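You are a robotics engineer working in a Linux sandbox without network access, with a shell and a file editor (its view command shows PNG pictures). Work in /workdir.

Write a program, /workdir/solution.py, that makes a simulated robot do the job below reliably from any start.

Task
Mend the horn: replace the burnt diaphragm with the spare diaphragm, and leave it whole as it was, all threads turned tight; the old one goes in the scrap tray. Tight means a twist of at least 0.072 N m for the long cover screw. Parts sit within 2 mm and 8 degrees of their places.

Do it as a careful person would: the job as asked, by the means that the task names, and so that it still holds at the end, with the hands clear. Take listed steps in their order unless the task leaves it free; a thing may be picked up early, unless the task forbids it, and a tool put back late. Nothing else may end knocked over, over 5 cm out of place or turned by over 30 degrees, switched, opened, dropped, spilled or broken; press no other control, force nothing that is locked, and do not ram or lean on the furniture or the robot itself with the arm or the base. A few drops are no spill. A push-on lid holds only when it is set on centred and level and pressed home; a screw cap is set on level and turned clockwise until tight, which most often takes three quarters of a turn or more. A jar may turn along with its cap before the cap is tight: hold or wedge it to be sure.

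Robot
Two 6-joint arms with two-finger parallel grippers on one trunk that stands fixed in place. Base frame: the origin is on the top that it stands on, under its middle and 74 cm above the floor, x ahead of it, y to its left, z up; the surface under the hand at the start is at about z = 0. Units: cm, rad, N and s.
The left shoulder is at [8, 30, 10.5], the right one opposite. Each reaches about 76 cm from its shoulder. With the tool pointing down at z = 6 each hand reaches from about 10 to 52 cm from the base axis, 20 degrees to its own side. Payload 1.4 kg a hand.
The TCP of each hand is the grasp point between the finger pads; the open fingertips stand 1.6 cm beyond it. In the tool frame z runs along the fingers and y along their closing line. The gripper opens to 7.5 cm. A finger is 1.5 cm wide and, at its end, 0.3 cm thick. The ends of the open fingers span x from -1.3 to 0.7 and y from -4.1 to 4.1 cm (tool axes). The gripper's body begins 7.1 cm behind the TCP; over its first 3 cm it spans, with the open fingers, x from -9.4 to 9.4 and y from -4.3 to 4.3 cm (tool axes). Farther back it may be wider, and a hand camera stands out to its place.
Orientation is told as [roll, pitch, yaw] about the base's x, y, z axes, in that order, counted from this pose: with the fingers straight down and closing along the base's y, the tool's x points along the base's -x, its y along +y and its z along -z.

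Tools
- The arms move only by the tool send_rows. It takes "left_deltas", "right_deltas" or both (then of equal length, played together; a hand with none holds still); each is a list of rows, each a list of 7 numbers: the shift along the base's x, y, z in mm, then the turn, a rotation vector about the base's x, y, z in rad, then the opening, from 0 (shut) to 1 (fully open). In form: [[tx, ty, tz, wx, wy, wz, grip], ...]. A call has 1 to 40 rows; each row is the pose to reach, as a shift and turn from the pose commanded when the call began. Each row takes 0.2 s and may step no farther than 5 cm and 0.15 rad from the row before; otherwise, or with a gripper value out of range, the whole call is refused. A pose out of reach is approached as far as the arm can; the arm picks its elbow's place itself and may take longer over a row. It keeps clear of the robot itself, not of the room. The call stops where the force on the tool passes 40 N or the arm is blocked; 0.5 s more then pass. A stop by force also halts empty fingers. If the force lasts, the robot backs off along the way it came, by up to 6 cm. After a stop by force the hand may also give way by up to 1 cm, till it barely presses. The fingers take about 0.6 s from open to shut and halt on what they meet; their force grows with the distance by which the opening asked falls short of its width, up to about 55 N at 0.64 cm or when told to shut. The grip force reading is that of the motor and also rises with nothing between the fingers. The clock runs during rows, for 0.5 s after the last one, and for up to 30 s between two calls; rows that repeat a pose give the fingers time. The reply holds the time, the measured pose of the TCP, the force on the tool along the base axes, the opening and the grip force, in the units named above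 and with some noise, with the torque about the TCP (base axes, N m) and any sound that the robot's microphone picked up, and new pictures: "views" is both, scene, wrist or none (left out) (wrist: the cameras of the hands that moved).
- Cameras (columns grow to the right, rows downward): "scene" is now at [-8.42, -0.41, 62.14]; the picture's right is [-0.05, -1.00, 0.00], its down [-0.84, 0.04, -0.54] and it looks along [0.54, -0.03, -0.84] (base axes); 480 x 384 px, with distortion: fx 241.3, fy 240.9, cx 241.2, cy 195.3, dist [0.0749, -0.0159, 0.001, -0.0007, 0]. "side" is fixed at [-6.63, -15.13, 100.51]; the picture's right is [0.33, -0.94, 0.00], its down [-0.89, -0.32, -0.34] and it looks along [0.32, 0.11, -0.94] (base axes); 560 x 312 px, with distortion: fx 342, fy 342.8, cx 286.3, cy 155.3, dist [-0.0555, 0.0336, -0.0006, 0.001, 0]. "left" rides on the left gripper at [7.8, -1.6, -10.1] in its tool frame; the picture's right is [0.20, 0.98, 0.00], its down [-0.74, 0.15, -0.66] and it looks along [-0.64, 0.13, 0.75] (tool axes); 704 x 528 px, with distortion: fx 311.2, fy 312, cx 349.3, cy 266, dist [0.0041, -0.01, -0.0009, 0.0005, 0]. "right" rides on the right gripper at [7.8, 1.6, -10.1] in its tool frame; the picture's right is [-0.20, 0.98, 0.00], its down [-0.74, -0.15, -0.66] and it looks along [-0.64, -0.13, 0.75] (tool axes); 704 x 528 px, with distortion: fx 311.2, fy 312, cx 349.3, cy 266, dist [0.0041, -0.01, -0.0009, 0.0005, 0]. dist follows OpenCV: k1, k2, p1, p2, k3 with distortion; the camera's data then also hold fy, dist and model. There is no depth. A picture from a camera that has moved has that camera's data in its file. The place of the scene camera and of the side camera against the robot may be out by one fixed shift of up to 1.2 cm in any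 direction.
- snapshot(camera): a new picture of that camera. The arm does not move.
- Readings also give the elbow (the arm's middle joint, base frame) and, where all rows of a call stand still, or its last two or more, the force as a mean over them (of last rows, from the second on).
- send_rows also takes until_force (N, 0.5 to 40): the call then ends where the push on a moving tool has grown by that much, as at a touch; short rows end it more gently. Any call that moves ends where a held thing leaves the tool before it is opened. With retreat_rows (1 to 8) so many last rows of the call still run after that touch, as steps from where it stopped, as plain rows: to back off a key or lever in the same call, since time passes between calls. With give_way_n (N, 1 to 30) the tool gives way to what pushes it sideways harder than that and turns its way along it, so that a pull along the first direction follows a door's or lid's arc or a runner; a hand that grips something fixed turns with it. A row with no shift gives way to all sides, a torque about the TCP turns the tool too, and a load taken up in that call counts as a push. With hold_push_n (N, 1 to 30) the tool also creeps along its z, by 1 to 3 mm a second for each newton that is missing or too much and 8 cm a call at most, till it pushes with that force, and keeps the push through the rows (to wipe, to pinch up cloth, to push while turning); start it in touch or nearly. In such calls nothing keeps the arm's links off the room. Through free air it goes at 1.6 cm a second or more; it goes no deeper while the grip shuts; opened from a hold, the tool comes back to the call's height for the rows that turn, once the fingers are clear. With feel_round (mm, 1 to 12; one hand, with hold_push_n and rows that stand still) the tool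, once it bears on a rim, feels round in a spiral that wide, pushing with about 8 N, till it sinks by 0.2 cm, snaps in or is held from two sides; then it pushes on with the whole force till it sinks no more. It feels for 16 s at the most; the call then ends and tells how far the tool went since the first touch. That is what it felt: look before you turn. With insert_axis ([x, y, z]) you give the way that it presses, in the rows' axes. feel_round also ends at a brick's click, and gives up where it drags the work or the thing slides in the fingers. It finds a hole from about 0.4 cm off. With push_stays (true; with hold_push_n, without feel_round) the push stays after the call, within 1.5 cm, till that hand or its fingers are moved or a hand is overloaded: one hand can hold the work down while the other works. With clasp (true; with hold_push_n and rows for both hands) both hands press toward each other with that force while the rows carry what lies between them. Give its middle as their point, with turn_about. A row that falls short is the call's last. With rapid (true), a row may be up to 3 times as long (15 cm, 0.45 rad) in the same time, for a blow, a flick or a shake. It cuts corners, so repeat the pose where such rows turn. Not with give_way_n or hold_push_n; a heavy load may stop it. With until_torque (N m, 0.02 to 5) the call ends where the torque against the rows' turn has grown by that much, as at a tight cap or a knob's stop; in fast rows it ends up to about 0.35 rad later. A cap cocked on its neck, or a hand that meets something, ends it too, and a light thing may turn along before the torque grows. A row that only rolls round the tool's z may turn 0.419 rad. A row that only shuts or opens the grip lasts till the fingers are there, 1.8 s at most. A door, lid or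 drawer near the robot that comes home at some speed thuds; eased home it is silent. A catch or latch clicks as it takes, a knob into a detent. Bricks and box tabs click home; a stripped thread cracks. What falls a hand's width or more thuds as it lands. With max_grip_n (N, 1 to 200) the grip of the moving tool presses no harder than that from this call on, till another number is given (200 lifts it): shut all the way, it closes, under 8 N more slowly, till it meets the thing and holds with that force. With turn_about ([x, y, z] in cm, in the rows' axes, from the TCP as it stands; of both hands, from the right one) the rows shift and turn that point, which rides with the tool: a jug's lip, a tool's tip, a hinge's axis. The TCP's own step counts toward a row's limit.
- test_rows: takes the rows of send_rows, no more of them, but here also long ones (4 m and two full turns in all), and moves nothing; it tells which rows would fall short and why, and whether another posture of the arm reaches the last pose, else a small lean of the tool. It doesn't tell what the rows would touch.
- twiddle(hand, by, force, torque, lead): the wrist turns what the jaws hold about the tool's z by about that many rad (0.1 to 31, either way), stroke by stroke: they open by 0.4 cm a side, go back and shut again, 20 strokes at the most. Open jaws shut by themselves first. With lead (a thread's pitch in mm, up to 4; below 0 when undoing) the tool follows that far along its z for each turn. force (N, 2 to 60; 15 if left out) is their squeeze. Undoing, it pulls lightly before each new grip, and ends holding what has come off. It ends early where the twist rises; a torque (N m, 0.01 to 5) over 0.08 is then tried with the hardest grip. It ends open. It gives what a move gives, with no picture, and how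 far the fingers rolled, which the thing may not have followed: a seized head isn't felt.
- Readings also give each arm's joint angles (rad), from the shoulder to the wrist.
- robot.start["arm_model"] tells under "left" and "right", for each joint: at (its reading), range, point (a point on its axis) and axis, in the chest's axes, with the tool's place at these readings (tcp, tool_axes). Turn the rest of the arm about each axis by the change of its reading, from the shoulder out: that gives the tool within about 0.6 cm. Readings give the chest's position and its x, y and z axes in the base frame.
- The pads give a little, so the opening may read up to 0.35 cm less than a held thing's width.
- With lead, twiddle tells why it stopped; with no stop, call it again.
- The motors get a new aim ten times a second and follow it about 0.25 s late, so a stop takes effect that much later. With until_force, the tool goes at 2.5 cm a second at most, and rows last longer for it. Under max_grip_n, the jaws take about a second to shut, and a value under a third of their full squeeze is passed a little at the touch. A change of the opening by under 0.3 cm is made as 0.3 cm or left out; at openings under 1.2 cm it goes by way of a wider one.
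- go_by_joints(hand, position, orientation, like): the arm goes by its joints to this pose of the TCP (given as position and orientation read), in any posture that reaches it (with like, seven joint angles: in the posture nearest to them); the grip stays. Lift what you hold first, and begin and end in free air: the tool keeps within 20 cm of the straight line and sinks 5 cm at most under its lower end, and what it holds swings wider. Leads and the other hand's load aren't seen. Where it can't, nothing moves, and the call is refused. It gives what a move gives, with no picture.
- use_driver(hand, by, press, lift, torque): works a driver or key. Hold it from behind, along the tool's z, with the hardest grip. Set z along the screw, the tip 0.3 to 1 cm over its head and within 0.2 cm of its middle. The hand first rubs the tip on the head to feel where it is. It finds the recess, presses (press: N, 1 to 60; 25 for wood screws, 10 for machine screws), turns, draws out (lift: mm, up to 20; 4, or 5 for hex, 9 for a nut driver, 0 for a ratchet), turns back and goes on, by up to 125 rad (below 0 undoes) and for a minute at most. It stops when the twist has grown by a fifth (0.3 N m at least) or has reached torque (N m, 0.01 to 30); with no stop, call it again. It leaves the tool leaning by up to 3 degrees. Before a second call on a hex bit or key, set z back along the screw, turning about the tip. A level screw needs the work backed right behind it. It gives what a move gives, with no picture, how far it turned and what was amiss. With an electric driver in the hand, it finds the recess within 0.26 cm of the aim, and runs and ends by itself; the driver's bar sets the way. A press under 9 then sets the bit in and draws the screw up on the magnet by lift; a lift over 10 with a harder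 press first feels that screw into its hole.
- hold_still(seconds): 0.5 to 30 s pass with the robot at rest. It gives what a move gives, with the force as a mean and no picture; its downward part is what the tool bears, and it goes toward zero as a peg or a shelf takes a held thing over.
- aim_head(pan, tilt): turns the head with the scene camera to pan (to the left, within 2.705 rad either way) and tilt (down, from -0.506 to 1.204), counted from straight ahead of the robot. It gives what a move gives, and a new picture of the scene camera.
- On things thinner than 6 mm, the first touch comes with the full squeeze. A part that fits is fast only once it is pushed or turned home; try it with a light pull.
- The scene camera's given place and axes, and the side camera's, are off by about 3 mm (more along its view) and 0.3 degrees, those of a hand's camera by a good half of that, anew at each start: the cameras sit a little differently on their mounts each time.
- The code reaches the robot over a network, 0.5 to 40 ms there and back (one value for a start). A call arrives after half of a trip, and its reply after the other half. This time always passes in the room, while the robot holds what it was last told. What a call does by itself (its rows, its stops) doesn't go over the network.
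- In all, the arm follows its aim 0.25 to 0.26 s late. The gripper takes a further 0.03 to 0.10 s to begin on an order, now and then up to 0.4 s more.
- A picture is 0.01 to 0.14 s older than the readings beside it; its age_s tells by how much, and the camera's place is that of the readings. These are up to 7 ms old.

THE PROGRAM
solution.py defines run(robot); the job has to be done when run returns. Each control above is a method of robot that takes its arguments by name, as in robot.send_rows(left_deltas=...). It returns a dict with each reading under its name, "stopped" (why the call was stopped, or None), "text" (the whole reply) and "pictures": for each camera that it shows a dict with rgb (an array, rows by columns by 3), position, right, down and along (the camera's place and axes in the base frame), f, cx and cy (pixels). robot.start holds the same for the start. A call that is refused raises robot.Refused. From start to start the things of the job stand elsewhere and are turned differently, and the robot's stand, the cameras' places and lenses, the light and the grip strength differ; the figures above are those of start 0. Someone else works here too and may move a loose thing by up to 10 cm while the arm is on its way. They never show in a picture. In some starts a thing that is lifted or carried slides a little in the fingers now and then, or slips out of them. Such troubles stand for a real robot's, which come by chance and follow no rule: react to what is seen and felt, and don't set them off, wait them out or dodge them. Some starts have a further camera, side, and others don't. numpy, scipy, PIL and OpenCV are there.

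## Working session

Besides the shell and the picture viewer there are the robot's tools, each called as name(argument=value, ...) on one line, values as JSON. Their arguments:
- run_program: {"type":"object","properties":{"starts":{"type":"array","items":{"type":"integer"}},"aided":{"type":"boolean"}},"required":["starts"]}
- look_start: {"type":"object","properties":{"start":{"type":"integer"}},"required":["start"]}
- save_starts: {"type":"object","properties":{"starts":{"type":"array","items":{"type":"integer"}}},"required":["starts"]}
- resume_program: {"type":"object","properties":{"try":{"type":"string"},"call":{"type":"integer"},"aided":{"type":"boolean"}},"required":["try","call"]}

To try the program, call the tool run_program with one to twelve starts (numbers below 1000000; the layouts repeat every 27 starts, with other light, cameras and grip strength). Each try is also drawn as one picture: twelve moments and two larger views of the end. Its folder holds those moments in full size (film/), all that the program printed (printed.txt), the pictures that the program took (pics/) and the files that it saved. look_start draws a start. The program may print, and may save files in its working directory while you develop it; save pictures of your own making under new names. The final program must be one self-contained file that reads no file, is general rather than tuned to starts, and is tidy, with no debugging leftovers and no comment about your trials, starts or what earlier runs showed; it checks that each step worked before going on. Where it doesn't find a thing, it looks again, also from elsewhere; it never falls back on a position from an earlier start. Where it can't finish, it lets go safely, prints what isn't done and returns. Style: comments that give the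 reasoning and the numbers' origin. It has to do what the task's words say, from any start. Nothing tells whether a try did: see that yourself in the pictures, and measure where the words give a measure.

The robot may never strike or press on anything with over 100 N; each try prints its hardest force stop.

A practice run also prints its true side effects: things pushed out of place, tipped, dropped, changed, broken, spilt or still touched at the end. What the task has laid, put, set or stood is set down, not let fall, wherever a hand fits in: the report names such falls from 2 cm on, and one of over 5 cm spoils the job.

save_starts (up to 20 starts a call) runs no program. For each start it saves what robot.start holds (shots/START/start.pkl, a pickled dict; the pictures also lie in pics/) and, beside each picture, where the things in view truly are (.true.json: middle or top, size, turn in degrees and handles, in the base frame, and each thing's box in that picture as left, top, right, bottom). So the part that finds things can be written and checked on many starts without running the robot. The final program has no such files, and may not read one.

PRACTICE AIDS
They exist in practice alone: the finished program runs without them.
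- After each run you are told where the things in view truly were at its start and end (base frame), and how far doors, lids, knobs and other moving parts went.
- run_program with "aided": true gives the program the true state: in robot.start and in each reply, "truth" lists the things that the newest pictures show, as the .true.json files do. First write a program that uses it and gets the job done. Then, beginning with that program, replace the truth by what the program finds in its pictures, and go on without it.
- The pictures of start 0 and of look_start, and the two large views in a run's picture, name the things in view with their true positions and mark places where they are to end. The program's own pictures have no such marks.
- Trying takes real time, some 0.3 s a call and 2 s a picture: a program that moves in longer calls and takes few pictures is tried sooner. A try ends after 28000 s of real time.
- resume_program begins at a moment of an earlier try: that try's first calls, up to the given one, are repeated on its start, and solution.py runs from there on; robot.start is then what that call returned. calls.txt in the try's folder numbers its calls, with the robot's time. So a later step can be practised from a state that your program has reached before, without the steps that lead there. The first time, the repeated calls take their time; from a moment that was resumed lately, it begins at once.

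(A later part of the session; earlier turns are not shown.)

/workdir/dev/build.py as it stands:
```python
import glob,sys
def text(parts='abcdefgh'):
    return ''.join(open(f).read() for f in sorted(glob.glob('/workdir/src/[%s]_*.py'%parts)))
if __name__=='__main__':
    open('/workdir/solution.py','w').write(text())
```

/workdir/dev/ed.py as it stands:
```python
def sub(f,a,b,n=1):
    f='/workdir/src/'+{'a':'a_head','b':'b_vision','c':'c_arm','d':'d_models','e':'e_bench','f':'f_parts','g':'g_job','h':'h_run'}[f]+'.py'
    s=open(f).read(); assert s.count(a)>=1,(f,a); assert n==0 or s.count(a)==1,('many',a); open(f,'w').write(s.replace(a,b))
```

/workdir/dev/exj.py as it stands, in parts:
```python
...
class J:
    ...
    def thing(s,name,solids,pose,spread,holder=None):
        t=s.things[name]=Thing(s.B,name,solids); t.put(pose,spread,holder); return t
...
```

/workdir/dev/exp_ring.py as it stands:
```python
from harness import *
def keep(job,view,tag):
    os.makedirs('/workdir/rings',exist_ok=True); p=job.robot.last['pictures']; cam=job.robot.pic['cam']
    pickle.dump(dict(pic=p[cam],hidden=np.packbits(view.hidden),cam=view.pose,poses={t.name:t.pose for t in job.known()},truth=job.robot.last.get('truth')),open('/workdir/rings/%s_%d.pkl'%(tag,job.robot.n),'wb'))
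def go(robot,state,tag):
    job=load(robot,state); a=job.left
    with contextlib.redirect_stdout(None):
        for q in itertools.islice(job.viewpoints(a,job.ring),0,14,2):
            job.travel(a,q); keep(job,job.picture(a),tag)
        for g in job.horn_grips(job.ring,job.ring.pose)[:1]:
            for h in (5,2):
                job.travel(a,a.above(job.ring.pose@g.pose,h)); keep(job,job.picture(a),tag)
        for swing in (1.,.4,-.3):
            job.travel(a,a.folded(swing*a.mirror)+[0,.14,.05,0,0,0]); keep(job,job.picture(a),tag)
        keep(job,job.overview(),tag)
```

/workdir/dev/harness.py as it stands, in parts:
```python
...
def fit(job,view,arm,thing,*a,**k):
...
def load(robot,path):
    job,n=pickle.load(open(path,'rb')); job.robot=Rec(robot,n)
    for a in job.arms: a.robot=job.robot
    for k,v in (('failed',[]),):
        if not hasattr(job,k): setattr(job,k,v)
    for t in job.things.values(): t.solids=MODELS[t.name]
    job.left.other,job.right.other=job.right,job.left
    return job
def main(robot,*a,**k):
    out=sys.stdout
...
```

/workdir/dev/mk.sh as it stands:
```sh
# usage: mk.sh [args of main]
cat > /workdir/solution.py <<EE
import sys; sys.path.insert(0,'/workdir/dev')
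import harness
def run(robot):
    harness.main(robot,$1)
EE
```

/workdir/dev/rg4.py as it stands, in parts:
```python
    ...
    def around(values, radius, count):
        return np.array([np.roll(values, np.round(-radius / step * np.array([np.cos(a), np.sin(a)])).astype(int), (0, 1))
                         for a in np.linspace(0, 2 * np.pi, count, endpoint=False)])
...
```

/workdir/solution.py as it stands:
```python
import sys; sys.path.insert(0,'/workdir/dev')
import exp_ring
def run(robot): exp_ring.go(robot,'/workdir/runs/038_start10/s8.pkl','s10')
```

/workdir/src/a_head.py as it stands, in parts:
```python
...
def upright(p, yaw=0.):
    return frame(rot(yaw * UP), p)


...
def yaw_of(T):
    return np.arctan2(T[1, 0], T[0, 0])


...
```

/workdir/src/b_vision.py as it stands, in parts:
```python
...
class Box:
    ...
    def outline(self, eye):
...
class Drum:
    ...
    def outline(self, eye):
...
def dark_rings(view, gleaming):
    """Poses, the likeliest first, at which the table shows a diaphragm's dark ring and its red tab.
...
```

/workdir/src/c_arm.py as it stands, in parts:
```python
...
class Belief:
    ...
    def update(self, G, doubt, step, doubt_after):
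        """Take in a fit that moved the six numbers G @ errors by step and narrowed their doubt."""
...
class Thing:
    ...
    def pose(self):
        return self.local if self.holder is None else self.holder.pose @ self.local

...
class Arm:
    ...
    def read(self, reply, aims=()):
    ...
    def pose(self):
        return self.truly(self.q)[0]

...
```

```bash
cd /workdir/dev && python - <<'E'
from ed import sub
sub('b','''def dark_rings(view, gleaming):
    """Poses, the likeliest first, at which the table shows a diaphragm's dark ring and its red tab.

    The picture is redrawn as a map at the height of the ring's top. The ring has to be darker than
    what is round most of it and, if gleaming, than its middle.
    """''','''def dark_rings(view, radii, gleaming=False):
    """Poses, the likeliest first, at which the table shows a dark ring, turned by where it is reddest.

    The picture is redrawn as a map at the height of a diaphragm's top. At one of the radii the ring
    has to be darker than what is round most of it and, if gleaming, than its middle.
    """''')
sub('b','''    ring = around(shade, 2.3, 12)
    score = np.quantile(np.nan_to_num(around(shade, 3.9, 12) - ring), .4, axis=0)''','''    ring = np.min([around(shade, radius, 12) for radius in radii], axis=0)
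    score = np.quantile(np.nan_to_num(around(shade, max(radii) + 1.6, 12) - ring), .4, axis=0)''')
sub('b','''        self.needed = np.interp(unsure, (10, 30), (.45, .56))
''','''        # But a thing all of bright metal mirrors the table, and shows only half of its outline.
        self.needed = np.interp(unsure, (10, 30), (.45, .56)) * (.72 if solids is RING else 1)
''')
sub('e','''            leads = [lead @ upright(0 * UP, turn) for lead in dark_rings(view, thing is self.spare)[:5]
                     for turn in (0, -.3, .3)]
        elif thing is self.ring or thing is self.horn and self.cover.holder is not thing:
            # With no colour to go by, the 10 cm round its last place are combed.
            leads = [upright([*thing.pose[:2, 3] + step, 0], yaw_of(thing.pose))
''','''            leads = [lead @ upright(0 * UP, turn) for lead in dark_rings(view, [2.3], thing is self.spare)[:5]
                     for turn in (0, -.3, .3)]
        elif thing is self.ring:
            # It mirrors the table, but the shadow along it makes a dark ring.
            leads = [lead for lead in dark_rings(view, [1.9, 2.4, 2.9])
                     if np.linalg.norm((lead - thing.last_seen)[:2, 3]) < 18]
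        elif thing is self.horn and self.cover.holder is not thing:
            # With no colour to go by, the 10 cm round its last place are combed.
            leads = [upright([*thing.last_seen[:2, 3] + step, 0], yaw_of(thing.last_seen))
''')
sub('e','''            if thing in self.diaphragms and T[2, 3] > 50:''','''            if thing in (self.ring, *self.diaphragms) and T[2, 3] > 50:''')
sub('e','''        self.belief.update(G, fit.prior, gap(guess, fit.pose), fit.doubt)
''','''        self.belief.update(G, fit.prior, gap(guess, fit.pose), fit.doubt)
        thing.last_seen = thing.pose
''')
sub('e','''        """Look at a standing thing with the first of arms that can, and find it again if it isn't there."""
        for _ in range(4):''','''        """Look at a standing thing with the first of arms that can, and find it again if it isn't there."""
        self.false_leads = []
        for _ in range(4):''')
sub('c','''        self.holder, self.local = None, None
''','''        self.holder, self.local, self.last_seen = None, None, None
''')
sub('f','''        arm = part.holder
        part.put(upright([*part.pose[:2, 3], 0], yaw_of(part.pose)), FLAT + [2, 2, 0, 0, 0, .3])''','''        arm, part.last_seen = part.holder, part.pose
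        part.put(upright([*part.pose[:2, 3], 0], yaw_of(part.pose)), FLAT + [2, 2, 0, 0, 0, .3])''')
E
python - <<'E'
s=open('/workdir/dev/harness.py').read()
s=s.replace("    for t in job.things.values(): t.solids=MODELS[t.name]\n","    for t in job.things.values():\n        t.solids=MODELS[t.name]\n        if not hasattr(t,'last_seen'): t.last_seen=t.pose if t.found else None\n")
open('/workdir/dev/harness.py','w').write(s)
E
python build.py && cd .. && python -c "import solution" && wc solution.py
```

```text
  1961  13022 100706 solution.py
```

run_program(starts=[10,7])

```text
start 10: the program ran to its end; ended at 793 s after 492 calls; force stops 0; side effects: none; picture: runs/045_start10/film.png
truly, at the start (base frame, cm): spare diaphragm middle [47.8, -8.3, 0.8], turned 86.0 degrees; blue driver cover middle [33.2, -15.0, 9.8], turned -90.0 degrees; long cover screw middle [36.9, -15.0, 9.0], turned -90.0 degrees; scrap top [33.8, 13.0, 0.4], turned -90.0 degrees; speaker horn middle [32.8, -15.0, 4.2], turned -90.0 degrees; cross screwdriver middle [45.6, -37.6, 10.1], turned 15.0 degrees; way bar (green end pushed in: it drives in; red: o middle [37.5, -39.2, 10.8], slid to -0.5 (shut -0.5, open 0.5); electric cross screwdriver middle [37.6, -39.7, 15.9], turned 15.0 degrees; tool block middle [41.7, -38.7, 3.5], turned 15.0 degrees; electric cross screwdriver shaft middle [37.6, -39.8, 5.5], turned to 0.1 degrees (shut 0.0, open 360.0); scrap tray middle [33.8, 13.0, 1.5], turned -90.0 degrees; pink packing pad middle [23.3, -33.0, 0.4], turned -90.0 degrees; leaflet middle [63.2, -15.0, 13.3], turned -90.0 degrees; spirit bottle middle [18.3, -43.0, 4.1], turned -91.0 degrees; screw block middle [21.8, 1.0, 1.3], turned -90.0 degrees
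truly, at the end (base frame, cm): spare diaphragm middle [32.7, -15.0, 8.6], turned -91.0 degrees; blue driver cover middle [33.1, -15.0, 9.8], turned -91.0 degrees; long cover screw middle [36.8, -15.1, 9.0], turned 120.0 degrees; long cover screw middle [30.7, -11.5, 9.0], turned -130.0 degrees; burnt diaphragm middle [34.2, 12.7, 1.2], turned -62.0 degrees; scrap top [34.0, 12.9, 0.4], turned -90.0 degrees; electric cross screwdriver middle [37.8, -39.9, 15.9], turned 16.0 degrees; way bar (green end pushed in: it drives in; red: o middle [37.8, -40.4, 10.8], slid to 0.5 (shut -0.5, open 0.5); pink packing pad middle [23.3, -33.0, 0.4], turned -90.0 degrees; cross screwdriver middle [45.6, -37.6, 10.1], turned 15.0 degrees; spirit bottle middle [18.3, -43.0, 4.1], turned -91.0 degrees; electric cross screwdriver shaft middle [37.6, -39.8, 5.5], turned to 9815.2 degrees (shut 0.0, open 360.0); speaker horn middle [32.7, -15.0, 4.2], turned -91.0 degrees; tool block middle [41.7, -38.7, 3.5], turned 15.0 degrees; scrap tray middle [34.0, 12.9, 1.5], turned -90.0 degrees; screw block middle [21.8, 1.0, 1.3], turned -90.0 degrees
truly, parts that move: way bar (green end pushed in: it drives in; red: o slides from -5 (shut) to 5 (open) mm: -5 at the start, -5 to 5 on the way, 5 at the end; electric cross screwdriver shaft turns from 0 (shut) to 360 (open) degrees: 0.1 at the start, 0.1 to 15704.8 on the way, 9815.2 at the end

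start 7: the program ran to its end; ended at 764 s after 476 calls; force stops 0; side effects: none; picture: runs/045_start7/film.png
truly, at the start (base frame, cm): spare diaphragm middle [21.9, -14.8, 1.3], turned -164.0 degrees; blue driver cover middle [38.2, -10.0, 9.8], turned -90.0 degrees; scrap top [38.8, 18.0, 0.4], turned -90.0 degrees; electric cross screwdriver middle [44.3, -40.4, 15.9], turned 1.0 degrees; electric cross screwdriver shaft middle [44.2, -40.5, 5.5], turned to 0.1 degrees (shut 0.0, open 360.0); scrap tray middle [38.8, 18.0, 1.5], turned -90.0 degrees; tool block middle [48.5, -40.5, 3.5], turned 1.0 degrees; cross screwdriver middle [52.6, -40.4, 10.1], turned 1.0 degrees; spirit bottle middle [23.3, -38.0, 4.1], turned -91.0 degrees; speaker horn middle [37.8, -10.0, 4.2], turned -90.0 degrees; pink packing pad middle [19.3, -20.4, 0.4], turned -83.0 degrees; leaflet middle [62.8, -12.4, 13.3], turned -99.0 degrees; screw block middle [26.8, 6.0, 1.3], turned -90.0 degrees
truly, at the end (base frame, cm): spare diaphragm middle [37.6, -10.0, 8.6], turned -91.0 degrees; blue driver cover middle [38.1, -10.1, 9.8], turned -91.0 degrees; long cover screw middle [41.8, -10.1, 9.0], turned 173.0 degrees; long cover screw middle [35.7, -6.5, 9.0], turned 176.0 degrees; long cover screw middle [35.6, -13.6, 9.0], turned -132.0 degrees; burnt diaphragm middle [39.5, 18.0, 1.2], turned -38.0 degrees; scrap top [38.9, 18.0, 0.4], turned -90.0 degrees; spirit bottle middle [23.3, -38.0, 4.1], turned -91.0 degrees; electric cross screwdriver middle [44.4, -40.7, 15.9], turned 1.0 degrees; way bar (green end pushed in: it drives in; red: o middle [44.3, -41.1, 10.8], slid to 0.5 (shut -0.5, open 0.5); pink packing pad middle [19.3, -20.4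, 0.4], turned -83.0 degrees; electric cross screwdriver shaft middle [44.2, -40.5, 5.5], turned to 8049.7 degrees (shut 0.0, open 360.0); scrap tray middle [38.9, 18.0, 1.5], turned -90.0 degrees; speaker horn middle [37.7, -10.1, 4.2], turned -91.0 degrees; cross screwdriver middle [52.6, -40.4, 10.1], turned 1.0 degrees; tool block middle [48.5, -40.5, 3.5], turned 1.0 degrees
truly, parts that move: electric cross screwdriver shaft turns from 0 (shut) to 360 (open) degrees: 0.1 at the start, 0.1 to 13929.1 on the way, 8049.7 at the end; way bar (green end pushed in: it drives in; red: o slides from -5 (shut) to 5 (open) mm: -5 at the start, -5 to 5 on the way, 5 at the end
```

```bash
cd /workdir; cat runs/045_start10/printed.txt runs/045_start7/printed.txt; ls runs/045_start10 runs/045_start10/film; df -h /workdir | tail -1; du -sh runs; cp -r src src_bak3
```

```text
runs/045_start10:
calls.txt
film
film.png
pics
printed.txt
solution.py

runs/045_start10/film:
00_0s.png
01_22s.png
02_64s.png
03_93s.png
04_143s.png
05_183s.png
06_255s.png
07_324s.png
08_449s.png
09_556s.png
10_727s.png
11_793s.png
/dev/vda        252G  2.5G   79G   4% /
784M	runs
```

View /workdir/runs/045_start10/film.png

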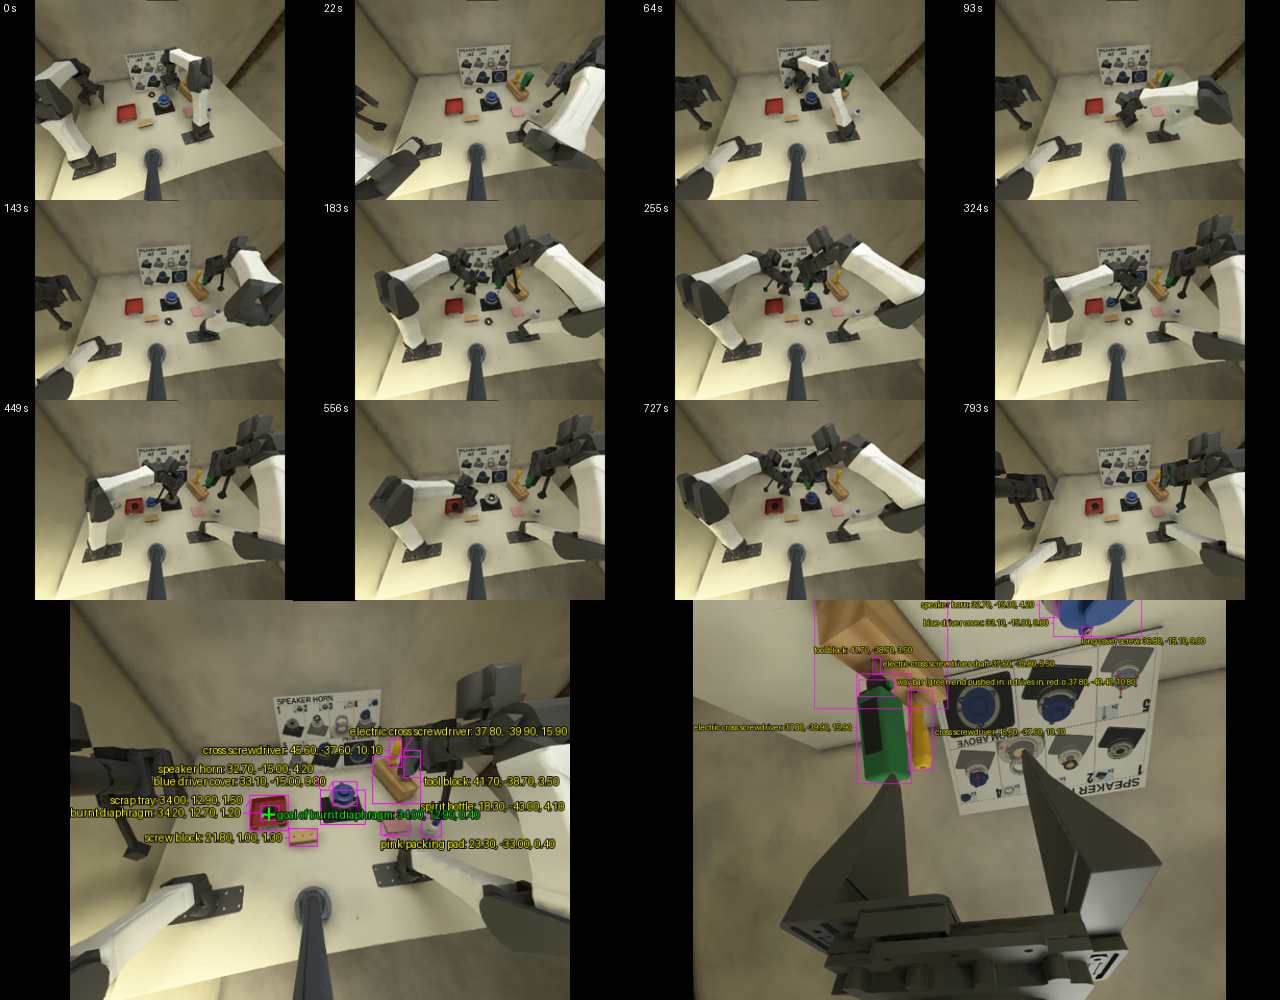

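```bash
cd /workdir && bash dev/mk.sh ""
```

```text
(no output)
```

run_program(starts=[11,13,15,18,23,32], aided=true)

```text
start 11: the program ran to its end; ended at 191 s after 94 calls; force stops 0; side effects: hn drivers power is still touched; picture: runs/046_start11/film.png
truly, at the start (base frame, cm): spare diaphragm middle [20.1, -10.7, 1.6], turned -167.0 degrees; blue driver cover middle [33.2, 5.0, 9.8], turned -90.0 degrees; scrap top [33.8, 33.0, 0.4], turned -90.0 degrees; scrap tray middle [33.8, 33.0, 1.5], turned -90.0 degrees; way bar (green end pushed in: it drives in; red: o middle [40.6, -23.9, 10.8], slid to -0.5 (shut -0.5, open 0.5); electric cross screwdriver middle [40.6, -24.3, 15.9], turned -12.0 degrees; electric cross screwdriver shaft middle [40.5, -24.4, 5.5], turned to 0.1 degrees (shut 0.0, open 360.0); spirit bottle middle [18.3, -23.0, 4.1], turned -91.0 degrees; tool block middle [44.6, -25.3, 3.5], turned -12.0 degrees; cross screwdriver middle [48.6, -26.2, 10.1], turned -12.0 degrees; screw block middle [21.8, 21.0, 1.3], turned -90.0 degrees; leaflet middle [57.8, 13.8, 13.3], turned -83.0 degrees; speaker horn middle [32.8, 5.0, 4.2], turned -90.0 degrees; pink packing pad middle [17.5, -12.4, 0.4], turned -121.0 degrees
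truly, at the end (base frame, cm): spare diaphragm middle [16.9, 1.9, 0.8], turned -107.0 degrees; blue driver cover middle [33.2, 5.0, 9.8], turned -90.0 degrees; long cover screw middle [36.9, 5.0, 9.0], turned -90.0 degrees; long cover screw middle [30.7, 8.5, 9.0], turned -90.0 degrees; long cover screw middle [30.8, 1.4, 9.4], turned 175.0 degrees; scrap top [33.8, 33.0, 0.4], turned -90.0 degrees; electric cross screwdriver middle [30.4, 1.0, 28.0], turned 51.0 degrees; way bar (green end pushed in: it drives in; red: o middle [30.1, 1.5, 22.9], slid to -0.5 (shut -0.5, open 0.5); electric cross screwdriver shaft middle [30.6, 1.2, 17.6], turned to 4987.5 degrees (shut 0.0, open 360.0); speaker horn middle [32.8, 5.0, 4.2], turned -90.0 degrees; screw block middle [21.8, 21.0, 1.3], turned -90.0 degrees; scrap tray middle [33.8, 33.0, 1.5], turned -90.0 degrees; leaflet middle [57.8, 13.8, 13.3], turned -83.0 degrees; pink packing pad middle [17.5, -12.4, 0.4], turned -121.0 degrees; cross screwdriver middle [48.6, -26.2, 10.1], turned -12.0 degrees; spirit bottle middle [18.3, -23.0, 4.1], turned -91.0 degrees
truly, parts that move: way bar (green end pushed in: it drives in; red: o slides from -5 (shut) to 5 (open) mm: -5 at the start, -5 to -5 on the way, -5 at the end; electric cross screwdriver shaft turns from 0 (shut) to 360 (open) degrees: 0.1 at the start, 0.1 to 4987.5 on the way, 4987.5 at the end
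FAILED undo the cover screws GiveUp('the right hand can not reach [37.5  5.5 29.7]')
['main_', '<lambda>', 'drive_all', 'drive', 'aim_driver', 'travel']
X 0 M 1 pick False 0 seat False 0 run_driver 1 hunt 0

start 13: the program ran to its end; ended at 975 s after 628 calls; force stops 0; side effects: none; picture: runs/046_start13/film.png
truly, at the start (base frame, cm): spare diaphragm middle [44.2, 11.7, 0.8], turned -68.0 degrees; blue driver cover middle [33.2, 5.0, 9.8], turned -90.0 degrees; scrap top [33.8, 33.0, 0.4], turned -90.0 degrees; scrap tray middle [33.8, 33.0, 1.5], turned -90.0 degrees; way bar (green end pushed in: it drives in; red: o middle [37.5, -20.2, 10.8], slid to -0.5 (shut -0.5, open 0.5); electric cross screwdriver middle [37.3, -20.7, 15.9], turned -31.0 degrees; cross screwdriver middle [44.4, -25.0, 10.1], turned -31.0 degrees; electric cross screwdriver shaft middle [37.2, -20.7, 5.5], turned to 0.1 degrees (shut 0.0, open 360.0); spirit bottle middle [18.3, -23.0, 4.1], turned -91.0 degrees; tool block middle [40.8, -22.9, 3.5], turned -31.0 degrees; screw block middle [21.8, 21.0, 1.3], turned -90.0 degrees; speaker horn middle [32.8, 5.0, 4.2], turned -90.0 degrees; pink packing pad middle [23.3, -13.0, 0.4], turned -90.0 degrees; leaflet middle [60.5, 7.9, 13.3], turned -91.0 degrees
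truly, at the end (base frame, cm): spare diaphragm middle [32.7, 5.0, 8.6], turned -91.0 degrees; blue driver cover middle [33.2, 5.1, 9.8], turned -90.0 degrees; long cover screw middle [30.7, 8.6, 9.0], turned 150.0 degrees; long cover screw middle [30.7, 1.5, 9.0], turned 168.0 degrees; burnt diaphragm middle [32.9, 33.6, 1.2], turned -31.0 degrees; scrap top [33.8, 33.0, 0.4], turned -90.0 degrees; electric cross screwdriver middle [37.4, -20.9, 15.9], turned -31.0 degrees; way bar (green end pushed in: it drives in; red: o middle [37.0, -21.2, 10.9], slid to 0.5 (shut -0.5, open 0.5); spirit bottle middle [18.3, -23.0, 4.1], turned -91.0 degrees; cross screwdriver middle [44.4, -25.0, 10.1], turned -31.0 degrees; electric cross screwdriver shaft middle [37.2, -20.7, 5.5], turned to 12503.5 degrees (shut 0.0, open 360.0); screw block middle [21.8, 21.0, 1.3], turned -90.0 degrees; scrap tray middle [33.8, 33.0, 1.5], turned -90.0 degrees; tool block middle [40.8, -22.9, 3.5], turned -31.0 degrees; pink packing pad middle [23.3, -13.0, 0.4], turned -90.0 degrees; speaker horn middle [32.7, 5.1, 4.2], turned -90.0 degrees
truly, parts that move: way bar (green end pushed in: it drives in; red: o slides from -5 (shut) to 5 (open) mm: -5 at the start, -5 to 5 on the way, 5 at the end; electric cross screwdriver shaft turns from 0 (shut) to 360 (open) degrees: 0.1 at the start, 0.1 to 18475.3 on the way, 12503.5 at the end
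=== DONE call 628 t 975.1 real 1344
X 0 M 1 pick False 0 seat False 1 run_driver 11 hunt 0

start 15: the program ran to its end; ended at 820 s after 477 calls; force stops 0; side effects: hn drivers power is still touched; picture: runs/046_start15/film.png
truly, at the start (base frame, cm): spare diaphragm middle [37.9, -20.8, 0.8], turned -3.0 degrees; blue driver cover middle [33.2, -5.0, 9.8], turned -90.0 degrees; scrap top [33.8, 23.0, 0.4], turned -90.0 degrees; cross screwdriver middle [39.9, -33.5, 10.1], turned 7.0 degrees; scrap tray middle [33.8, 23.0, 1.5], turned -90.0 degrees; way bar (green end pushed in: it drives in; red: o middle [31.6, -34.3, 10.9], slid to -0.5 (shut -0.5, open 0.5); tool block middle [35.8, -34.2, 3.5], turned 7.0 degrees; electric cross screwdriver middle [31.9, -34.9, 15.9], turned 12.0 degrees; electric cross screwdriver shaft middle [31.6, -34.7, 5.5], turned to 0.1 degrees (shut 0.0, open 360.0); pink packing pad middle [23.3, -23.0, 0.4], turned -90.0 degrees; speaker horn middle [32.8, -5.0, 4.2], turned -90.0 degrees; leaflet middle [58.5, -14.3, 13.3], turned -87.0 degrees; spirit bottle middle [18.3, -33.0, 4.1], turned -91.0 degrees; screw block middle [21.8, 11.0, 1.3], turned -90.0 degrees
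truly, at the end (base frame, cm): spare diaphragm middle [28.0, -4.5, 8.6], turned -170.0 degrees; blue driver cover middle [28.0, -5.0, 9.8], turned -172.0 degrees; long cover screw middle [28.5, -8.6, 9.0], turned -48.0 degrees; long cover screw middle [37.5, 2.5, 0.3], turned 87.0 degrees; long cover screw middle [24.2, -3.0, 9.0], turned 146.0 degrees; burnt diaphragm middle [34.4, 22.7, 1.2], turned -52.0 degrees; scrap top [34.0, 23.0, 0.4], turned -90.0 degrees; electric cross screwdriver middle [33.4, -9.1, 36.8], turned 40.0 degrees; way bar (green end pushed in: it drives in; red: o middle [35.2, -8.8, 32.0], slid to 0.5 (shut -0.5, open 0.5); electric cross screwdriver shaft middle [36.4, -7.7, 26.9], turned to 10386.9 degrees (shut 0.0, open 360.0); speaker horn middle [28.0, -4.5, 4.2], turned -172.0 degrees; screw block middle [21.8, 11.0, 1.3], turned -90.0 degrees; pink packing pad middle [23.3, -23.0, 0.4], turned -90.0 degrees; scrap tray middle [34.0, 23.0, 1.5], turned -90.0 degrees; spirit bottle middle [18.3, -33.0, 4.1], turned -91.0 degrees; leaflet middle [58.5, -14.3, 13.3], turned -87.0 degrees
truly, parts that move: way bar (green end pushed in: it drives in; red: o slides from -5 (shut) to 5 (open) mm: -5 at the start, -5 to 5 on the way, 5 at the end; electric cross screwdriver shaft turns from 0 (shut) to 360 (open) degrees: 0.1 at the start, 0.1 to 14730.7 on the way, 10386.9 at the end
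FAILED tighten the cover screws GiveUp('the right arm is held up on its way')
['main_', '<lambda>', 'drive_all', 'drive', 'aim_driver', 'travel']
X 2 M 1 pick False 0 seat False 0 run_driver 6 hunt 0

start 18: the program ran to its end; ended at 850 s after 551 calls; force stops 0; side effects: none; picture: runs/046_start18/film.png
truly, at the start (base frame, cm): spare diaphragm middle [16.3, -18.8, 1.6], turned -102.0 degrees; blue driver cover middle [33.2, -5.0, 9.8], turned -90.0 degrees; scrap top [33.8, 23.0, 0.4], turned -90.0 degrees; scrap tray middle [33.8, 23.0, 1.5], turned -90.0 degrees; way bar (green end pushed in: it drives in; red: o middle [39.7, -37.6, 10.8], slid to -0.5 (shut -0.5, open 0.5); electric cross screwdriver middle [39.5, -38.0, 15.9], turned -22.0 degrees; electric cross screwdriver shaft middle [39.4, -38.1, 5.5], turned to 0.1 degrees (shut 0.0, open 360.0); speaker horn middle [32.8, -5.0, 4.2], turned -90.0 degrees; tool block middle [43.3, -39.7, 3.5], turned -22.0 degrees; cross screwdriver middle [47.2, -41.2, 10.1], turned -22.0 degrees; spirit bottle middle [18.3, -33.0, 4.1], turned -91.0 degrees; pink packing pad middle [14.8, -15.7, 0.4], turned -113.0 degrees; screw block middle [21.8, 11.0, 1.3], turned -90.0 degrees; leaflet middle [57.8, 2.1, 13.3], turned -82.0 degrees
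truly, at the end (base frame, cm): spare diaphragm middle [32.6, -5.1, 8.6], turned -91.0 degrees; blue driver cover middle [33.0, -5.1, 9.8], turned -91.0 degrees; long cover screw middle [30.7, -1.5, 9.0], turned 64.0 degrees; long cover screw middle [30.5, -8.6, 9.0], turned -171.0 degrees; burnt diaphragm middle [34.0, 23.2, 1.2], turned -45.0 degrees; scrap top [33.8, 23.0, 0.4], turned -90.0 degrees; electric cross screwdriver middle [39.5, -38.3, 15.9], turned -22.0 degrees; way bar (green end pushed in: it drives in; red: o middle [39.2, -38.7, 10.8], slid to 0.5 (shut -0.5, open 0.5); spirit bottle middle [18.3, -33.0, 4.1], turned -91.0 degrees; scrap tray middle [33.8, 23.0, 1.5], turned -90.0 degrees; electric cross screwdriver shaft middle [39.4, -38.1, 5.5], turned to 8467.9 degrees (shut 0.0, open 360.0); cross screwdriver middle [47.2, -41.2, 10.1], turned -22.0 degrees; screw block middle [21.8, 11.0, 1.3], turned -90.0 degrees; pink packing pad middle [14.8, -15.7, 0.4], turned -113.0 degrees; tool block middle [43.3, -39.7, 3.5], turned -22.0 degrees; speaker horn middle [32.6, -5.1, 4.2], turned -91.0 degrees
truly, parts that move: way bar (green end pushed in: it drives in; red: o slides from -5 (shut) to 5 (open) mm: -5 at the start, -5 to 5 on the way, 5 at the end; electric cross screwdriver shaft turns from 0 (shut) to 360 (open) degrees: 0.1 at the start, 0.1 to 14355.9 on the way, 8467.9 at the end
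=== DONE call 551 t 850.1 real 1189
X 0 M 0 pick False 0 seat False 0 run_driver 7 hunt 0

start 23: the program ran to its end; ended at 1076 s after 703 calls; force stops 0; side effects: none; picture: runs/046_start23/film.png
truly, at the start (base frame, cm): spare diaphragm middle [13.4, -6.5, 1.4], turned 23.0 degrees; blue driver cover middle [33.2, -5.0, 9.8], turned -90.0 degrees; scrap top [33.8, 23.0, 0.4], turned -90.0 degrees; way bar (green end pushed in: it drives in; red: o middle [33.9, -39.3, 10.8], slid to -0.5 (shut -0.5, open 0.5); electric cross screwdriver middle [33.8, -39.7, 15.9], turned -20.0 degrees; cross screwdriver middle [41.5, -42.7, 10.1], turned -20.0 degrees; electric cross screwdriver shaft middle [33.7, -39.8, 5.5], turned to 0.1 degrees (shut 0.0, open 360.0); scrap tray middle [33.8, 23.0, 1.5], turned -90.0 degrees; tool block middle [37.6, -41.2, 3.5], turned -20.0 degrees; spirit bottle middle [18.3, -33.0, 4.1], turned -91.0 degrees; speaker horn middle [32.8, -5.0, 4.2], turned -90.0 degrees; screw block middle [21.8, 11.0, 1.3], turned -90.0 degrees; leaflet middle [58.1, 8.6, 13.3], turned -91.0 degrees; pink packing pad middle [17.9, -9.0, 0.4], turned -65.0 degrees
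truly, at the end (base frame, cm): spare diaphragm middle [32.7, -5.1, 8.6], turned -91.0 degrees; blue driver cover middle [33.1, -5.1, 9.8], turned -91.0 degrees; long cover screw middle [36.8, -5.1, 9.0], turned -164.0 degrees; long cover screw middle [30.7, -1.5, 9.0], turned -157.0 degrees; burnt diaphragm middle [33.9, 23.3, 1.2], turned -51.0 degrees; scrap top [33.9, 23.0, 0.4], turned -90.0 degrees; electric cross screwdriver middle [33.7, -40.1, 15.9], turned -20.0 degrees; way bar (green end pushed in: it drives in; red: o middle [33.5, -40.4, 10.8], slid to 0.5 (shut -0.5, open 0.5); spirit bottle middle [18.3, -33.0, 4.1], turned -91.0 degrees; electric cross screwdriver shaft middle [33.6, -39.8, 5.5], turned to 15388.2 degrees (shut 0.0, open 360.0); cross screwdriver middle [41.5, -42.7, 10.1], turned -20.0 degrees; scrap tray middle [33.9, 23.0, 1.5], turned -90.0 degrees; tool block middle [37.6, -41.2, 3.5], turned -20.0 degrees; screw block middle [21.8, 11.0, 1.3], turned -90.0 degrees; pink packing pad middle [17.9, -9.0, 0.4], turned -65.0 degrees; speaker horn middle [32.7, -5.1, 4.2], turned -91.0 degrees
truly, parts that move: way bar (green end pushed in: it drives in; red: o slides from -5 (shut) to 5 (open) mm: -5 at the start, -5 to 5 on the way, 5 at the end; electric cross screwdriver shaft turns from 0 (shut) to 360 (open) degrees: 0.1 at the start, 0.1 to 21591.9 on the way, 15388.2 at the end
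=== DONE call 703 t 1076.1 real 1483
X 0 M 0 pick False 0 seat False 1 run_driver 12 hunt 0

start 32: the program ran to its end; ended at 838 s after 533 calls; force stops 0; side effects: hn drivers power is still touched; picture: runs/046_start32/film.png
truly, at the start (base frame, cm): spare diaphragm middle [40.4, -26.7, 0.8], turned 146.0 degrees; blue driver cover middle [38.2, -10.0, 9.8], turned -90.0 degrees; scrap top [38.8, 18.0, 0.4], turned -90.0 degrees; cross screwdriver middle [41.0, -39.4, 10.1], turned 13.0 degrees; way bar (green end pushed in: it drives in; red: o middle [32.8, -40.7, 10.8], slid to -0.5 (shut -0.5, open 0.5); tool block middle [37.0, -40.3, 3.5], turned 13.0 degrees; electric cross screwdriver middle [32.9, -41.1, 15.9], turned 13.0 degrees; electric cross screwdriver shaft middle [32.9, -41.2, 5.5], turned to 0.1 degrees (shut 0.0, open 360.0); scrap tray middle [38.8, 18.0, 1.5], turned -90.0 degrees; pink packing pad middle [28.3, -28.0, 0.4], turned -90.0 degrees; spirit bottle middle [23.3, -38.0, 4.1], turned -91.0 degrees; speaker horn middle [37.8, -10.0, 4.2], turned -90.0 degrees; leaflet middle [63.5, -15.4, 13.3], turned -95.0 degrees; screw block middle [26.8, 6.0, 1.3], turned -90.0 degrees
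truly, at the end (base frame, cm): spare diaphragm middle [37.8, -10.0, 8.6], turned -90.0 degrees; blue driver cover middle [38.2, -10.1, 9.8], turned -90.0 degrees; long cover screw middle [41.9, -10.0, 9.4], turned 176.0 degrees; long cover screw middle [35.7, -6.5, 9.4], turned 95.0 degrees; long cover screw middle [33.7, -18.3, 0.6], turned 66.0 degrees; scrap top [39.0, 17.9, 0.4], turned -90.0 degrees; electric cross screwdriver middle [34.9, -13.9, 27.8], turned 29.0 degrees; way bar (green end pushed in: it drives in; red: o middle [35.4, -14.3, 22.8], slid to 0.5 (shut -0.5, open 0.5); electric cross screwdriver shaft middle [35.4, -13.8, 17.4], turned to 13638.1 degrees (shut 0.0, open 360.0); screw block middle [26.8, 6.0, 1.3], turned -90.0 degrees; speaker horn middle [37.8, -10.0, 4.2], turned -90.0 degrees; pink packing pad middle [28.3, -28.0, 0.4], turned -90.0 degrees; scrap tray middle [39.0, 17.9, 1.5], turned -90.0 degrees; cross screwdriver middle [41.0, -39.4, 10.1], turned 13.0 degrees; leaflet middle [63.5, -15.4, 13.3], turned -95.0 degrees; spirit bottle middle [23.3, -38.0, 4.1], turned -91.0 degrees
truly, parts that move: way bar (green end pushed in: it drives in; red: o slides from -5 (shut) to 5 (open) mm: -5 at the start, -5 to 5 on the way, 5 at the end; electric cross screwdriver shaft turns from 0 (shut) to 360 (open) degrees: 0.1 at the start, 0.1 to 13673.5 on the way, 13638.1 at the end
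FAILED tighten the cover screws GiveUp('screw 3 could not be turned')
['main_', '<lambda>', 'drive_all', 'drive']
X 0 M 0 pick False 0 seat False 0 run_driver 9 hunt 0
```

```bash
cd /workdir && cat dev/ts.py dev/lg.sh; for s in 15 32 13 23; do grep -n "=== STEP \(9\|10\|11\|12\)" runs/046_start$s/log.txt; done
```

```text
import pickle,glob,sys,numpy as np
# ts.py RUN from to : true cover and screws (relative to cover) per picture, only on change
run,a,b=sys.argv[1],int(sys.argv[2]),int(sys.argv[3]); last=None; seen=set()
for f in sorted(glob.glob(f'/workdir/runs/{run}/fits/*.pkl')):
    n=int(f.split('/')[-1][:3])
    if not a<=n<=b or n in seen: continue
    seen.add(n); T=pickle.load(open(f,'rb'))['truth'] or []
    C=[t for t in T if 'blue' in t['name']]; S=[t for t in T if t['name']=='long cover screw']
    if not C: continue
    c=C[0]; s='cover %s t%s y%.0f | '%(c['centre'],c.get('tilt'),c['yaw'])+' '.join('%s t%s'%((np.array(t['centre'])-c['centre']).round(1).tolist(),t.get('tilt')) for t in S)
    if s!=last: print(n,s)
    last=s
# usage: lg.sh RUN [from-step] [to-step]  brief log
f=/workdir/runs/$1/log.txt; [ -f $f ] || f=/workdir/runs/$1/printed.txt
sed -n "/=== STEP ${2:-0} /,/=== STEP ${3:-99} /p" $f | cut -c1-${W:-170}
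301:=== STEP 9 put on the cover call 318 t 565.2 real 698
336:=== STEP 10 set the driver to drive in call 354 t 618.2 real 796
348:=== STEP 11 tighten the cover screws call 375 t 664.8 real 842
301:=== STEP 9 put on the cover call 326 t 545.5 real 712
344:=== STEP 10 set the driver to drive in call 374 t 614.0 real 835
356:=== STEP 11 tighten the cover screws call 398 t 662.6 real 886
366:=== STEP 9 put on the cover call 388 t 623.4 real 818
421:=== STEP 10 set the driver to drive in call 452 t 712.3 real 987
433:=== STEP 11 tighten the cover screws call 476 t 758.1 real 1039
550:=== STEP 12 put the driver back call 603 t 932.6 real 1306
411:=== STEP 9 put on the cover call 436 t 692.0 real 925
446:=== STEP 10 set the driver to drive in call 472 t 745.5 real 1031
458:=== STEP 11 tighten the cover screws call 495 t 793.4 real 1083
638:=== STEP 12 put the driver back call 681 t 1038.5 real 1447
```

```bash
cd /workdir && for a in "15 318 480" "32 326 533" "13 388 603" "23 436 681"; do set -- $a; echo "--- $1"; python dev/ts.py 046_start$1 $2 $3 | cut -c1-170; done
```

```text
--- 15
320 cover [34.1, 11.2, 2.0] t0 y-71 | [3.5, 1.1, -0.3] t0 [-3.4, 2.5, -0.3] t0 [-1.2, -4.2, -0.3] t0
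336 cover [34.8, 10.8, 6.5] t8 y-72 | [-3.4, 2.5, -1.4] t8 [-1.2, -4.2, -0.6] t8
338 cover [32.8, -4.9, 14.9] t7 y-91 | [-2.4, 3.6, -1.3] t7 [-2.5, -3.5, -0.7] t7
340 cover [33.3, -4.7, 12.3] t3 y-90 | [-2.6, 3.5, -1.1] t3 [-2.6, -3.5, -0.7] t3
342 cover [33.3, -5.0, 11.1] t2 y-90 | [-2.5, 3.6, -1.0] t2 [-2.5, -3.5, -0.8] t2
345 cover [33.2, -4.9, 11.0] t2 y-90 | [-2.5, 3.6, -1.0] t2 [-2.6, -3.5, -0.8] t2
348 cover [33.2, -5.0, 10.0] t2 y-90 | [-2.7, 4.1, -0.5] t12 [-2.4, -3.5, -0.6] t0
353 cover [33.3, -5.1, 9.9] t1 y-90 | [3.6, 0.1, -0.5] t0 [-2.7, 4.1, -0.4] t11 [-2.5, -3.4, -0.5] t0
361 cover [33.3, -5.1, 9.9] t1 y-90 | [3.6, 0.1, -0.5] t0
377 cover [33.3, -5.1, 9.9] t1 y-90 | [3.6, 0.1, -0.5] t0 [-2.7, 4.1, -0.4] t11 [-2.5, -3.4, -0.5] t0
406 cover [33.2, -5.1, 9.8] t0 y-90 | [3.7, 0.1, -0.4] t0 [-2.7, 4.1, -0.3] t11
412 cover [33.2, -5.1, 9.8] t0 y-90 | [3.7, 0.1, -0.4] t0 [-2.6, 4.1, -0.3] t12
417 cover [33.2, -5.1, 9.8] t0 y-90 | [3.7, 0.1, -0.4] t0 [-2.6, 4.1, -0.3] t12 [-2.5, -3.5, -0.8] t0
427 cover [33.2, -5.1, 9.8] t0 y-90 | [-2.6, 4.1, -0.3] t12 [-2.5, -3.5, -0.8] t0
436 cover [33.2, -5.1, 9.8] t0 y-90 | [-2.7, 4.1, -0.3] t12 [-2.5, -3.5, -0.8] t0
447 cover [33.2, -5.1, 9.8] t0 y-90 | [3.7, 0.1, -0.8] t0 [-2.7, 4.1, -0.3] t12
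468 cover [28.0, -5.0, 9.8] t0 y-172 | [0.5, -3.6, -0.8] t0 [9.5, 7.5, -9.5] t85
469 cover [28.0, -5.0, 9.8] t0 y-172 | [9.5, 7.5, -9.5] t85 [-3.8, 2.0, -0.8] t0
472 cover [28.0, -5.0, 9.8] t0 y-172 | [0.5, -3.6, -0.8] t0 [9.5, 7.5, -9.5] t85 [-3.8, 2.0, -0.8] t0
--- 32
328 cover [39.7, 33.5, 2.0] t0 y-33 | [2.0, 3.1, -0.3] t5 [-4.3, -0.1, -0.3] t5 [1.6, -4.0, -0.3] t5
346 cover [40.5, 33.8, 6.6] t8 y-33 | [-4.2, 0.0, -1.3] t8 [1.7, -4.1, -0.6] t8
348 cover [37.9, -10.0, 14.7] t6 y-90 | [-2.3, 3.5, -1.2] t6 [-2.5, -3.7, -0.7] t6
350 cover [38.0, -9.8, 12.5] t3 y-90 | [-2.3, 3.5, -1.0] t3 [-2.5, -3.7, -0.7] t3
352 cover [38.3, -9.9, 11.1] t2 y-90 | [-2.4, 3.5, -0.9] t2 [-2.6, -3.7, -0.7] t2
354 cover [38.2, -10.0, 11.0] t2 y-90 | [-2.4, 3.6, -0.9] t2 [-2.6, -3.6, -0.7] t2
357 cover [38.3, -10.0, 10.1] t2 y-89 | [-2.6, 3.5, -0.7] t0 [-3.1, -3.9, -0.6] t13
361 cover [38.2, -10.0, 10.0] t3 y-90 | [-2.5, 3.5, -0.6] t0 [-3.1, -3.7, -0.5] t13
365 cover [38.2, -10.0, 10.0] t3 y-89 | [-2.5, 3.5, -0.6] t0 [-3.1, -3.7, -0.5] t12
373 cover [38.2, -9.9, 9.8] t0 y-91 | [3.7, -0.1, -0.4] t0 [-2.5, 3.4, -0.4] t0 [-4.5, -8.4, -9.2] t75
381 cover [38.2, -9.9, 9.8] t0 y-91 | [3.7, -0.1, -0.4] t0 [-2.5, 3.4, -0.4] t0
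400 cover [38.2, -9.9, 9.8] t0 y-91 | [3.7, -0.1, -0.4] t0 [-2.5, 3.4, -0.4] t0 [-4.5, -8.4, -9.2] t75
405 cover [38.2, -9.9, 9.8] t0 y-91 | [-2.5, 3.4, -0.4] t0 [-4.5, -8.4, -9.2] t75
408 cover [38.2, -9.9, 9.8] t0 y-91 | [3.7, -0.1, -0.4] t0 [-2.5, 3.4, -0.4] t0
429 cover [38.2, -9.9, 9.8] t0 y-91 | [-2.5, 3.4, -0.4] t0 [-4.5, -8.4, -9.2] t75
447 cover [38.2, -9.9, 9.8] t0 y-91 | [3.7, -0.1, -0.4] t0 [-2.5, 3.4, -0.4] t0
457 cover [38.2, -10.1, 9.8] t0 y-90 | [3.7, 0.1, -0.4] t0 [-2.5, 3.6, -0.4] t0
467 cover [38.2, -10.1, 9.8] t0 y-90 | [-2.5, 3.6, -0.4] t0 [-4.5, -8.2, -9.2] t75
491 cover [38.2, -10.1, 9.8] t0 y-90 | [3.7, 0.1, -0.4] t0 [-2.5, 3.6, -0.4] t0
516 cover [38.2, -10.1, 9.8] t0 y-90 | [3.7, 0.1, -0.4] t0 [-2.5, 3.6, -0.4] t0 [-4.5, -8.2, -9.2] t75
--- 13
390 cover [18.5, 2.1, 2.0] t0 y-106 | [3.5, -1.0, -0.3] t0 [-1.5, 4.0, -0.3] t0 [-3.3, -2.7, -0.3] t0
407 cover [19.0, 1.3, 6.6] t9 y-106 | [-1.4, 3.9, -1.5] t9 [-3.4, -2.9, -0.6] t9
409 cover [32.9, 5.1, 14.8] t8 y-90 | [-2.4, 3.6, -1.4] t8 [-2.5, -3.5, -0.7] t8
411 cover [33.1, 5.3, 12.2] t4 y-90 | [-2.5, 3.6, -1.1] t4 [-2.5, -3.6, -0.7] t4
413 cover [33.1, 5.1, 10.8] t2 y-90 | [-2.5, 3.6, -1.0] t2 [-2.6, -3.5, -0.8] t2
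420 cover [33.2, 5.0, 11.1] t2 y-90 | [-2.5, 3.6, -1.0] t2 [-2.6, -3.5, -0.8] t2
423 cover [33.3, 4.9, 9.9] t2 y-91 | [-2.6, 3.7, -0.5] t0 [-2.5, -3.4, -0.5] t0
427 cover [33.3, 5.0, 9.9] t1 y-90 | [-2.6, 3.6, -0.5] t0 [-2.5, -3.5, -0.5] t0
432 cover [33.3, 5.0, 9.8] t0 y-90 | [3.6, 0.0, -0.4] t0 [-2.6, 3.6, -0.4] t0 [-2.5, -3.5, -0.4] t0
455 cover [33.2, 5.1, 9.8] t0 y-90 | [3.7, 0.0, -0.4] t0 [-2.5, 3.5, -0.4] t0 [-2.5, -3.6, -0.4] t0
459 cover [33.2, 5.1, 9.8] t0 y-90 | [3.7, 0.0, -0.4] t0
478 cover [33.2, 5.1, 9.8] t0 y-90 | [3.7, 0.0, -0.4] t0 [-2.5, 3.5, -0.4] t0 [-2.5, -3.6, -0.4] t0
483 cover [33.2, 5.1, 9.8] t0 y-90 | [-2.5, 3.5, -0.4] t0 [-2.5, -3.6, -0.4] t0
486 cover [33.2, 5.1, 9.8] t0 y-90 | [3.7, 0.0, -0.4] t0 [-2.5, 3.5, -0.4] t0 [-2.5, -3.6, -0.4] t0
507 cover [33.2, 5.1, 9.8] t0 y-90 | [3.7, 0.0, -0.4] t0 [-2.5, 3.5, -0.4] t0 [-2.5, -3.6, -0.8] t0
518 cover [33.2, 5.1, 9.8] t0 y-90 | [-2.5, 3.5, -0.4] t0 [-2.5, -3.6, -0.8] t0
545 cover [33.2, 5.1, 9.8] t0 y-90 | [3.7, 0.0, -0.4] t0 [-2.5, 3.5, -0.4] t0 [-2.5, -3.6, -0.8] t0
572 cover [33.2, 5.1, 9.8] t0 y-90 | [3.6, 0.0, -0.8] t0 [-2.5, 3.5, -0.4] t0 [-2.5, -3.6, -0.8] t0
583 cover [33.2, 5.1, 9.8] t0 y-90 | [-2.5, 3.5, -0.4] t0 [-2.5, -3.6, -0.8] t0
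598 cover [33.2, 5.1, 9.8] t0 y-90 | [-2.5, 3.5, -0.8] t0 [-2.5, -3.6, -0.8] t0
--- 23
438 cover [33.8, 10.4, 2.0] t0 y-73 | [3.5, 1.0, -0.3] t0 [-3.4, 2.6, -0.3] t0 [-1.3, -4.2, -0.3] t0
454 cover [34.5, 10.0, 6.0] t8 y-70 | [3.5, 1.2, -0.6] t8 [-3.4, 2.4, -1.4] t8 [-1.0, -4.3, -0.6] t8
456 cover [32.8, -4.7, 14.7] t6 y-90 | [3.7, 0.0, -0.5] t6 [-2.4, 3.4, -1.2] t6 [-2.5, -3.6, -0.6] t6
458 cover [33.1, -4.7, 12.3] t4 y-90 | [3.7, 0.1, -0.7] t3 [-2.4, 3.5, -1.1] t4 [-2.5, -3.6, -0.8] t4
460 cover [33.3, -5.1, 11.0] t2 y-90 | [3.7, 0.0, -0.7] t2 [-2.4, 3.5, -1.0] t2 [-2.5, -3.6, -0.7] t2
463 cover [33.2, -5.0, 11.0] t2 y-90 | [3.6, 0.1, -0.7] t2 [-2.5, 3.6, -0.9] t2 [-2.5, -3.5, -0.8] t2
466 cover [33.2, -5.0, 9.9] t1 y-90 | [3.7, 0.0, -0.5] t0 [-2.5, 3.5, -0.5] t0 [-2.9, -3.7, -0.5] t12
471 cover [33.2, -5.0, 9.8] t0 y-90 | [3.7, 0.0, -0.4] t0 [-2.5, 3.5, -0.4] t0 [-2.4, -3.6, -0.4] t0
479 cover [33.2, -5.0, 9.8] t0 y-90 | [3.7, 0.0, -0.4] t0
497 cover [33.2, -5.0, 9.8] t0 y-90 | [3.7, 0.0, -0.4] t0 [-2.5, 3.5, -0.4] t0 [-2.4, -3.6, -0.4] t0
524 cover [33.2, -5.0, 9.8] t0 y-90 | [3.7, 0.0, -0.4] t0 [-2.5, 3.5, -0.4] t0
531 cover [33.2, -5.0, 9.8] t0 y-90 | [3.7, 0.0, -0.4] t0 [-2.5, 3.5, -0.4] t0 [-2.5, -3.6, -0.8] t0
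553 cover [33.2, -5.0, 9.8] t0 y-90 | [3.7, 0.0, -0.4] t0 [-2.5, 3.5, -0.4] t0
583 cover [33.2, -5.0, 9.8] t0 y-90 | [3.7, 0.0, -0.4] t0 [-2.5, 3.5, -0.4] t0 [-2.5, -3.6, -0.8] t0
591 cover [33.2, -5.0, 9.8] t0 y-90 | [-2.5, 3.5, -0.4] t0 [-2.5, -3.6, -0.8] t0
610 cover [33.2, -5.0, 9.8] t0 y-90 | [3.7, 0.0, -0.8] t0 [-2.5, 3.5, -0.4] t0
633 cover [33.2, -5.0, 9.8] t0 y-90 | [3.7, 0.0, -0.8] t0 [-2.5, 3.5, -0.4] t0 [-2.5, -3.6, -0.8] t0
636 cover [33.2, -5.0, 9.8] t0 y-90 | [-2.5, 3.5, -0.4] t0 [-2.5, -3.6, -0.8] t0
654 cover [33.2, -5.0, 9.8] t0 y-90 | [3.7, 0.0, -0.8] t0 [-2.5, 3.5, -0.4] t0
668 cover [33.2, -5.0, 9.8] t0 y-90 | [3.7, 0.0, -0.8] t0 [-2.5, 3.6, -0.4] t0
677 cover [33.1, -5.1, 9.8] t0 y-91 | [3.7, 0.0, -0.8] t0 [-2.4, 3.6, -0.8] t0
```

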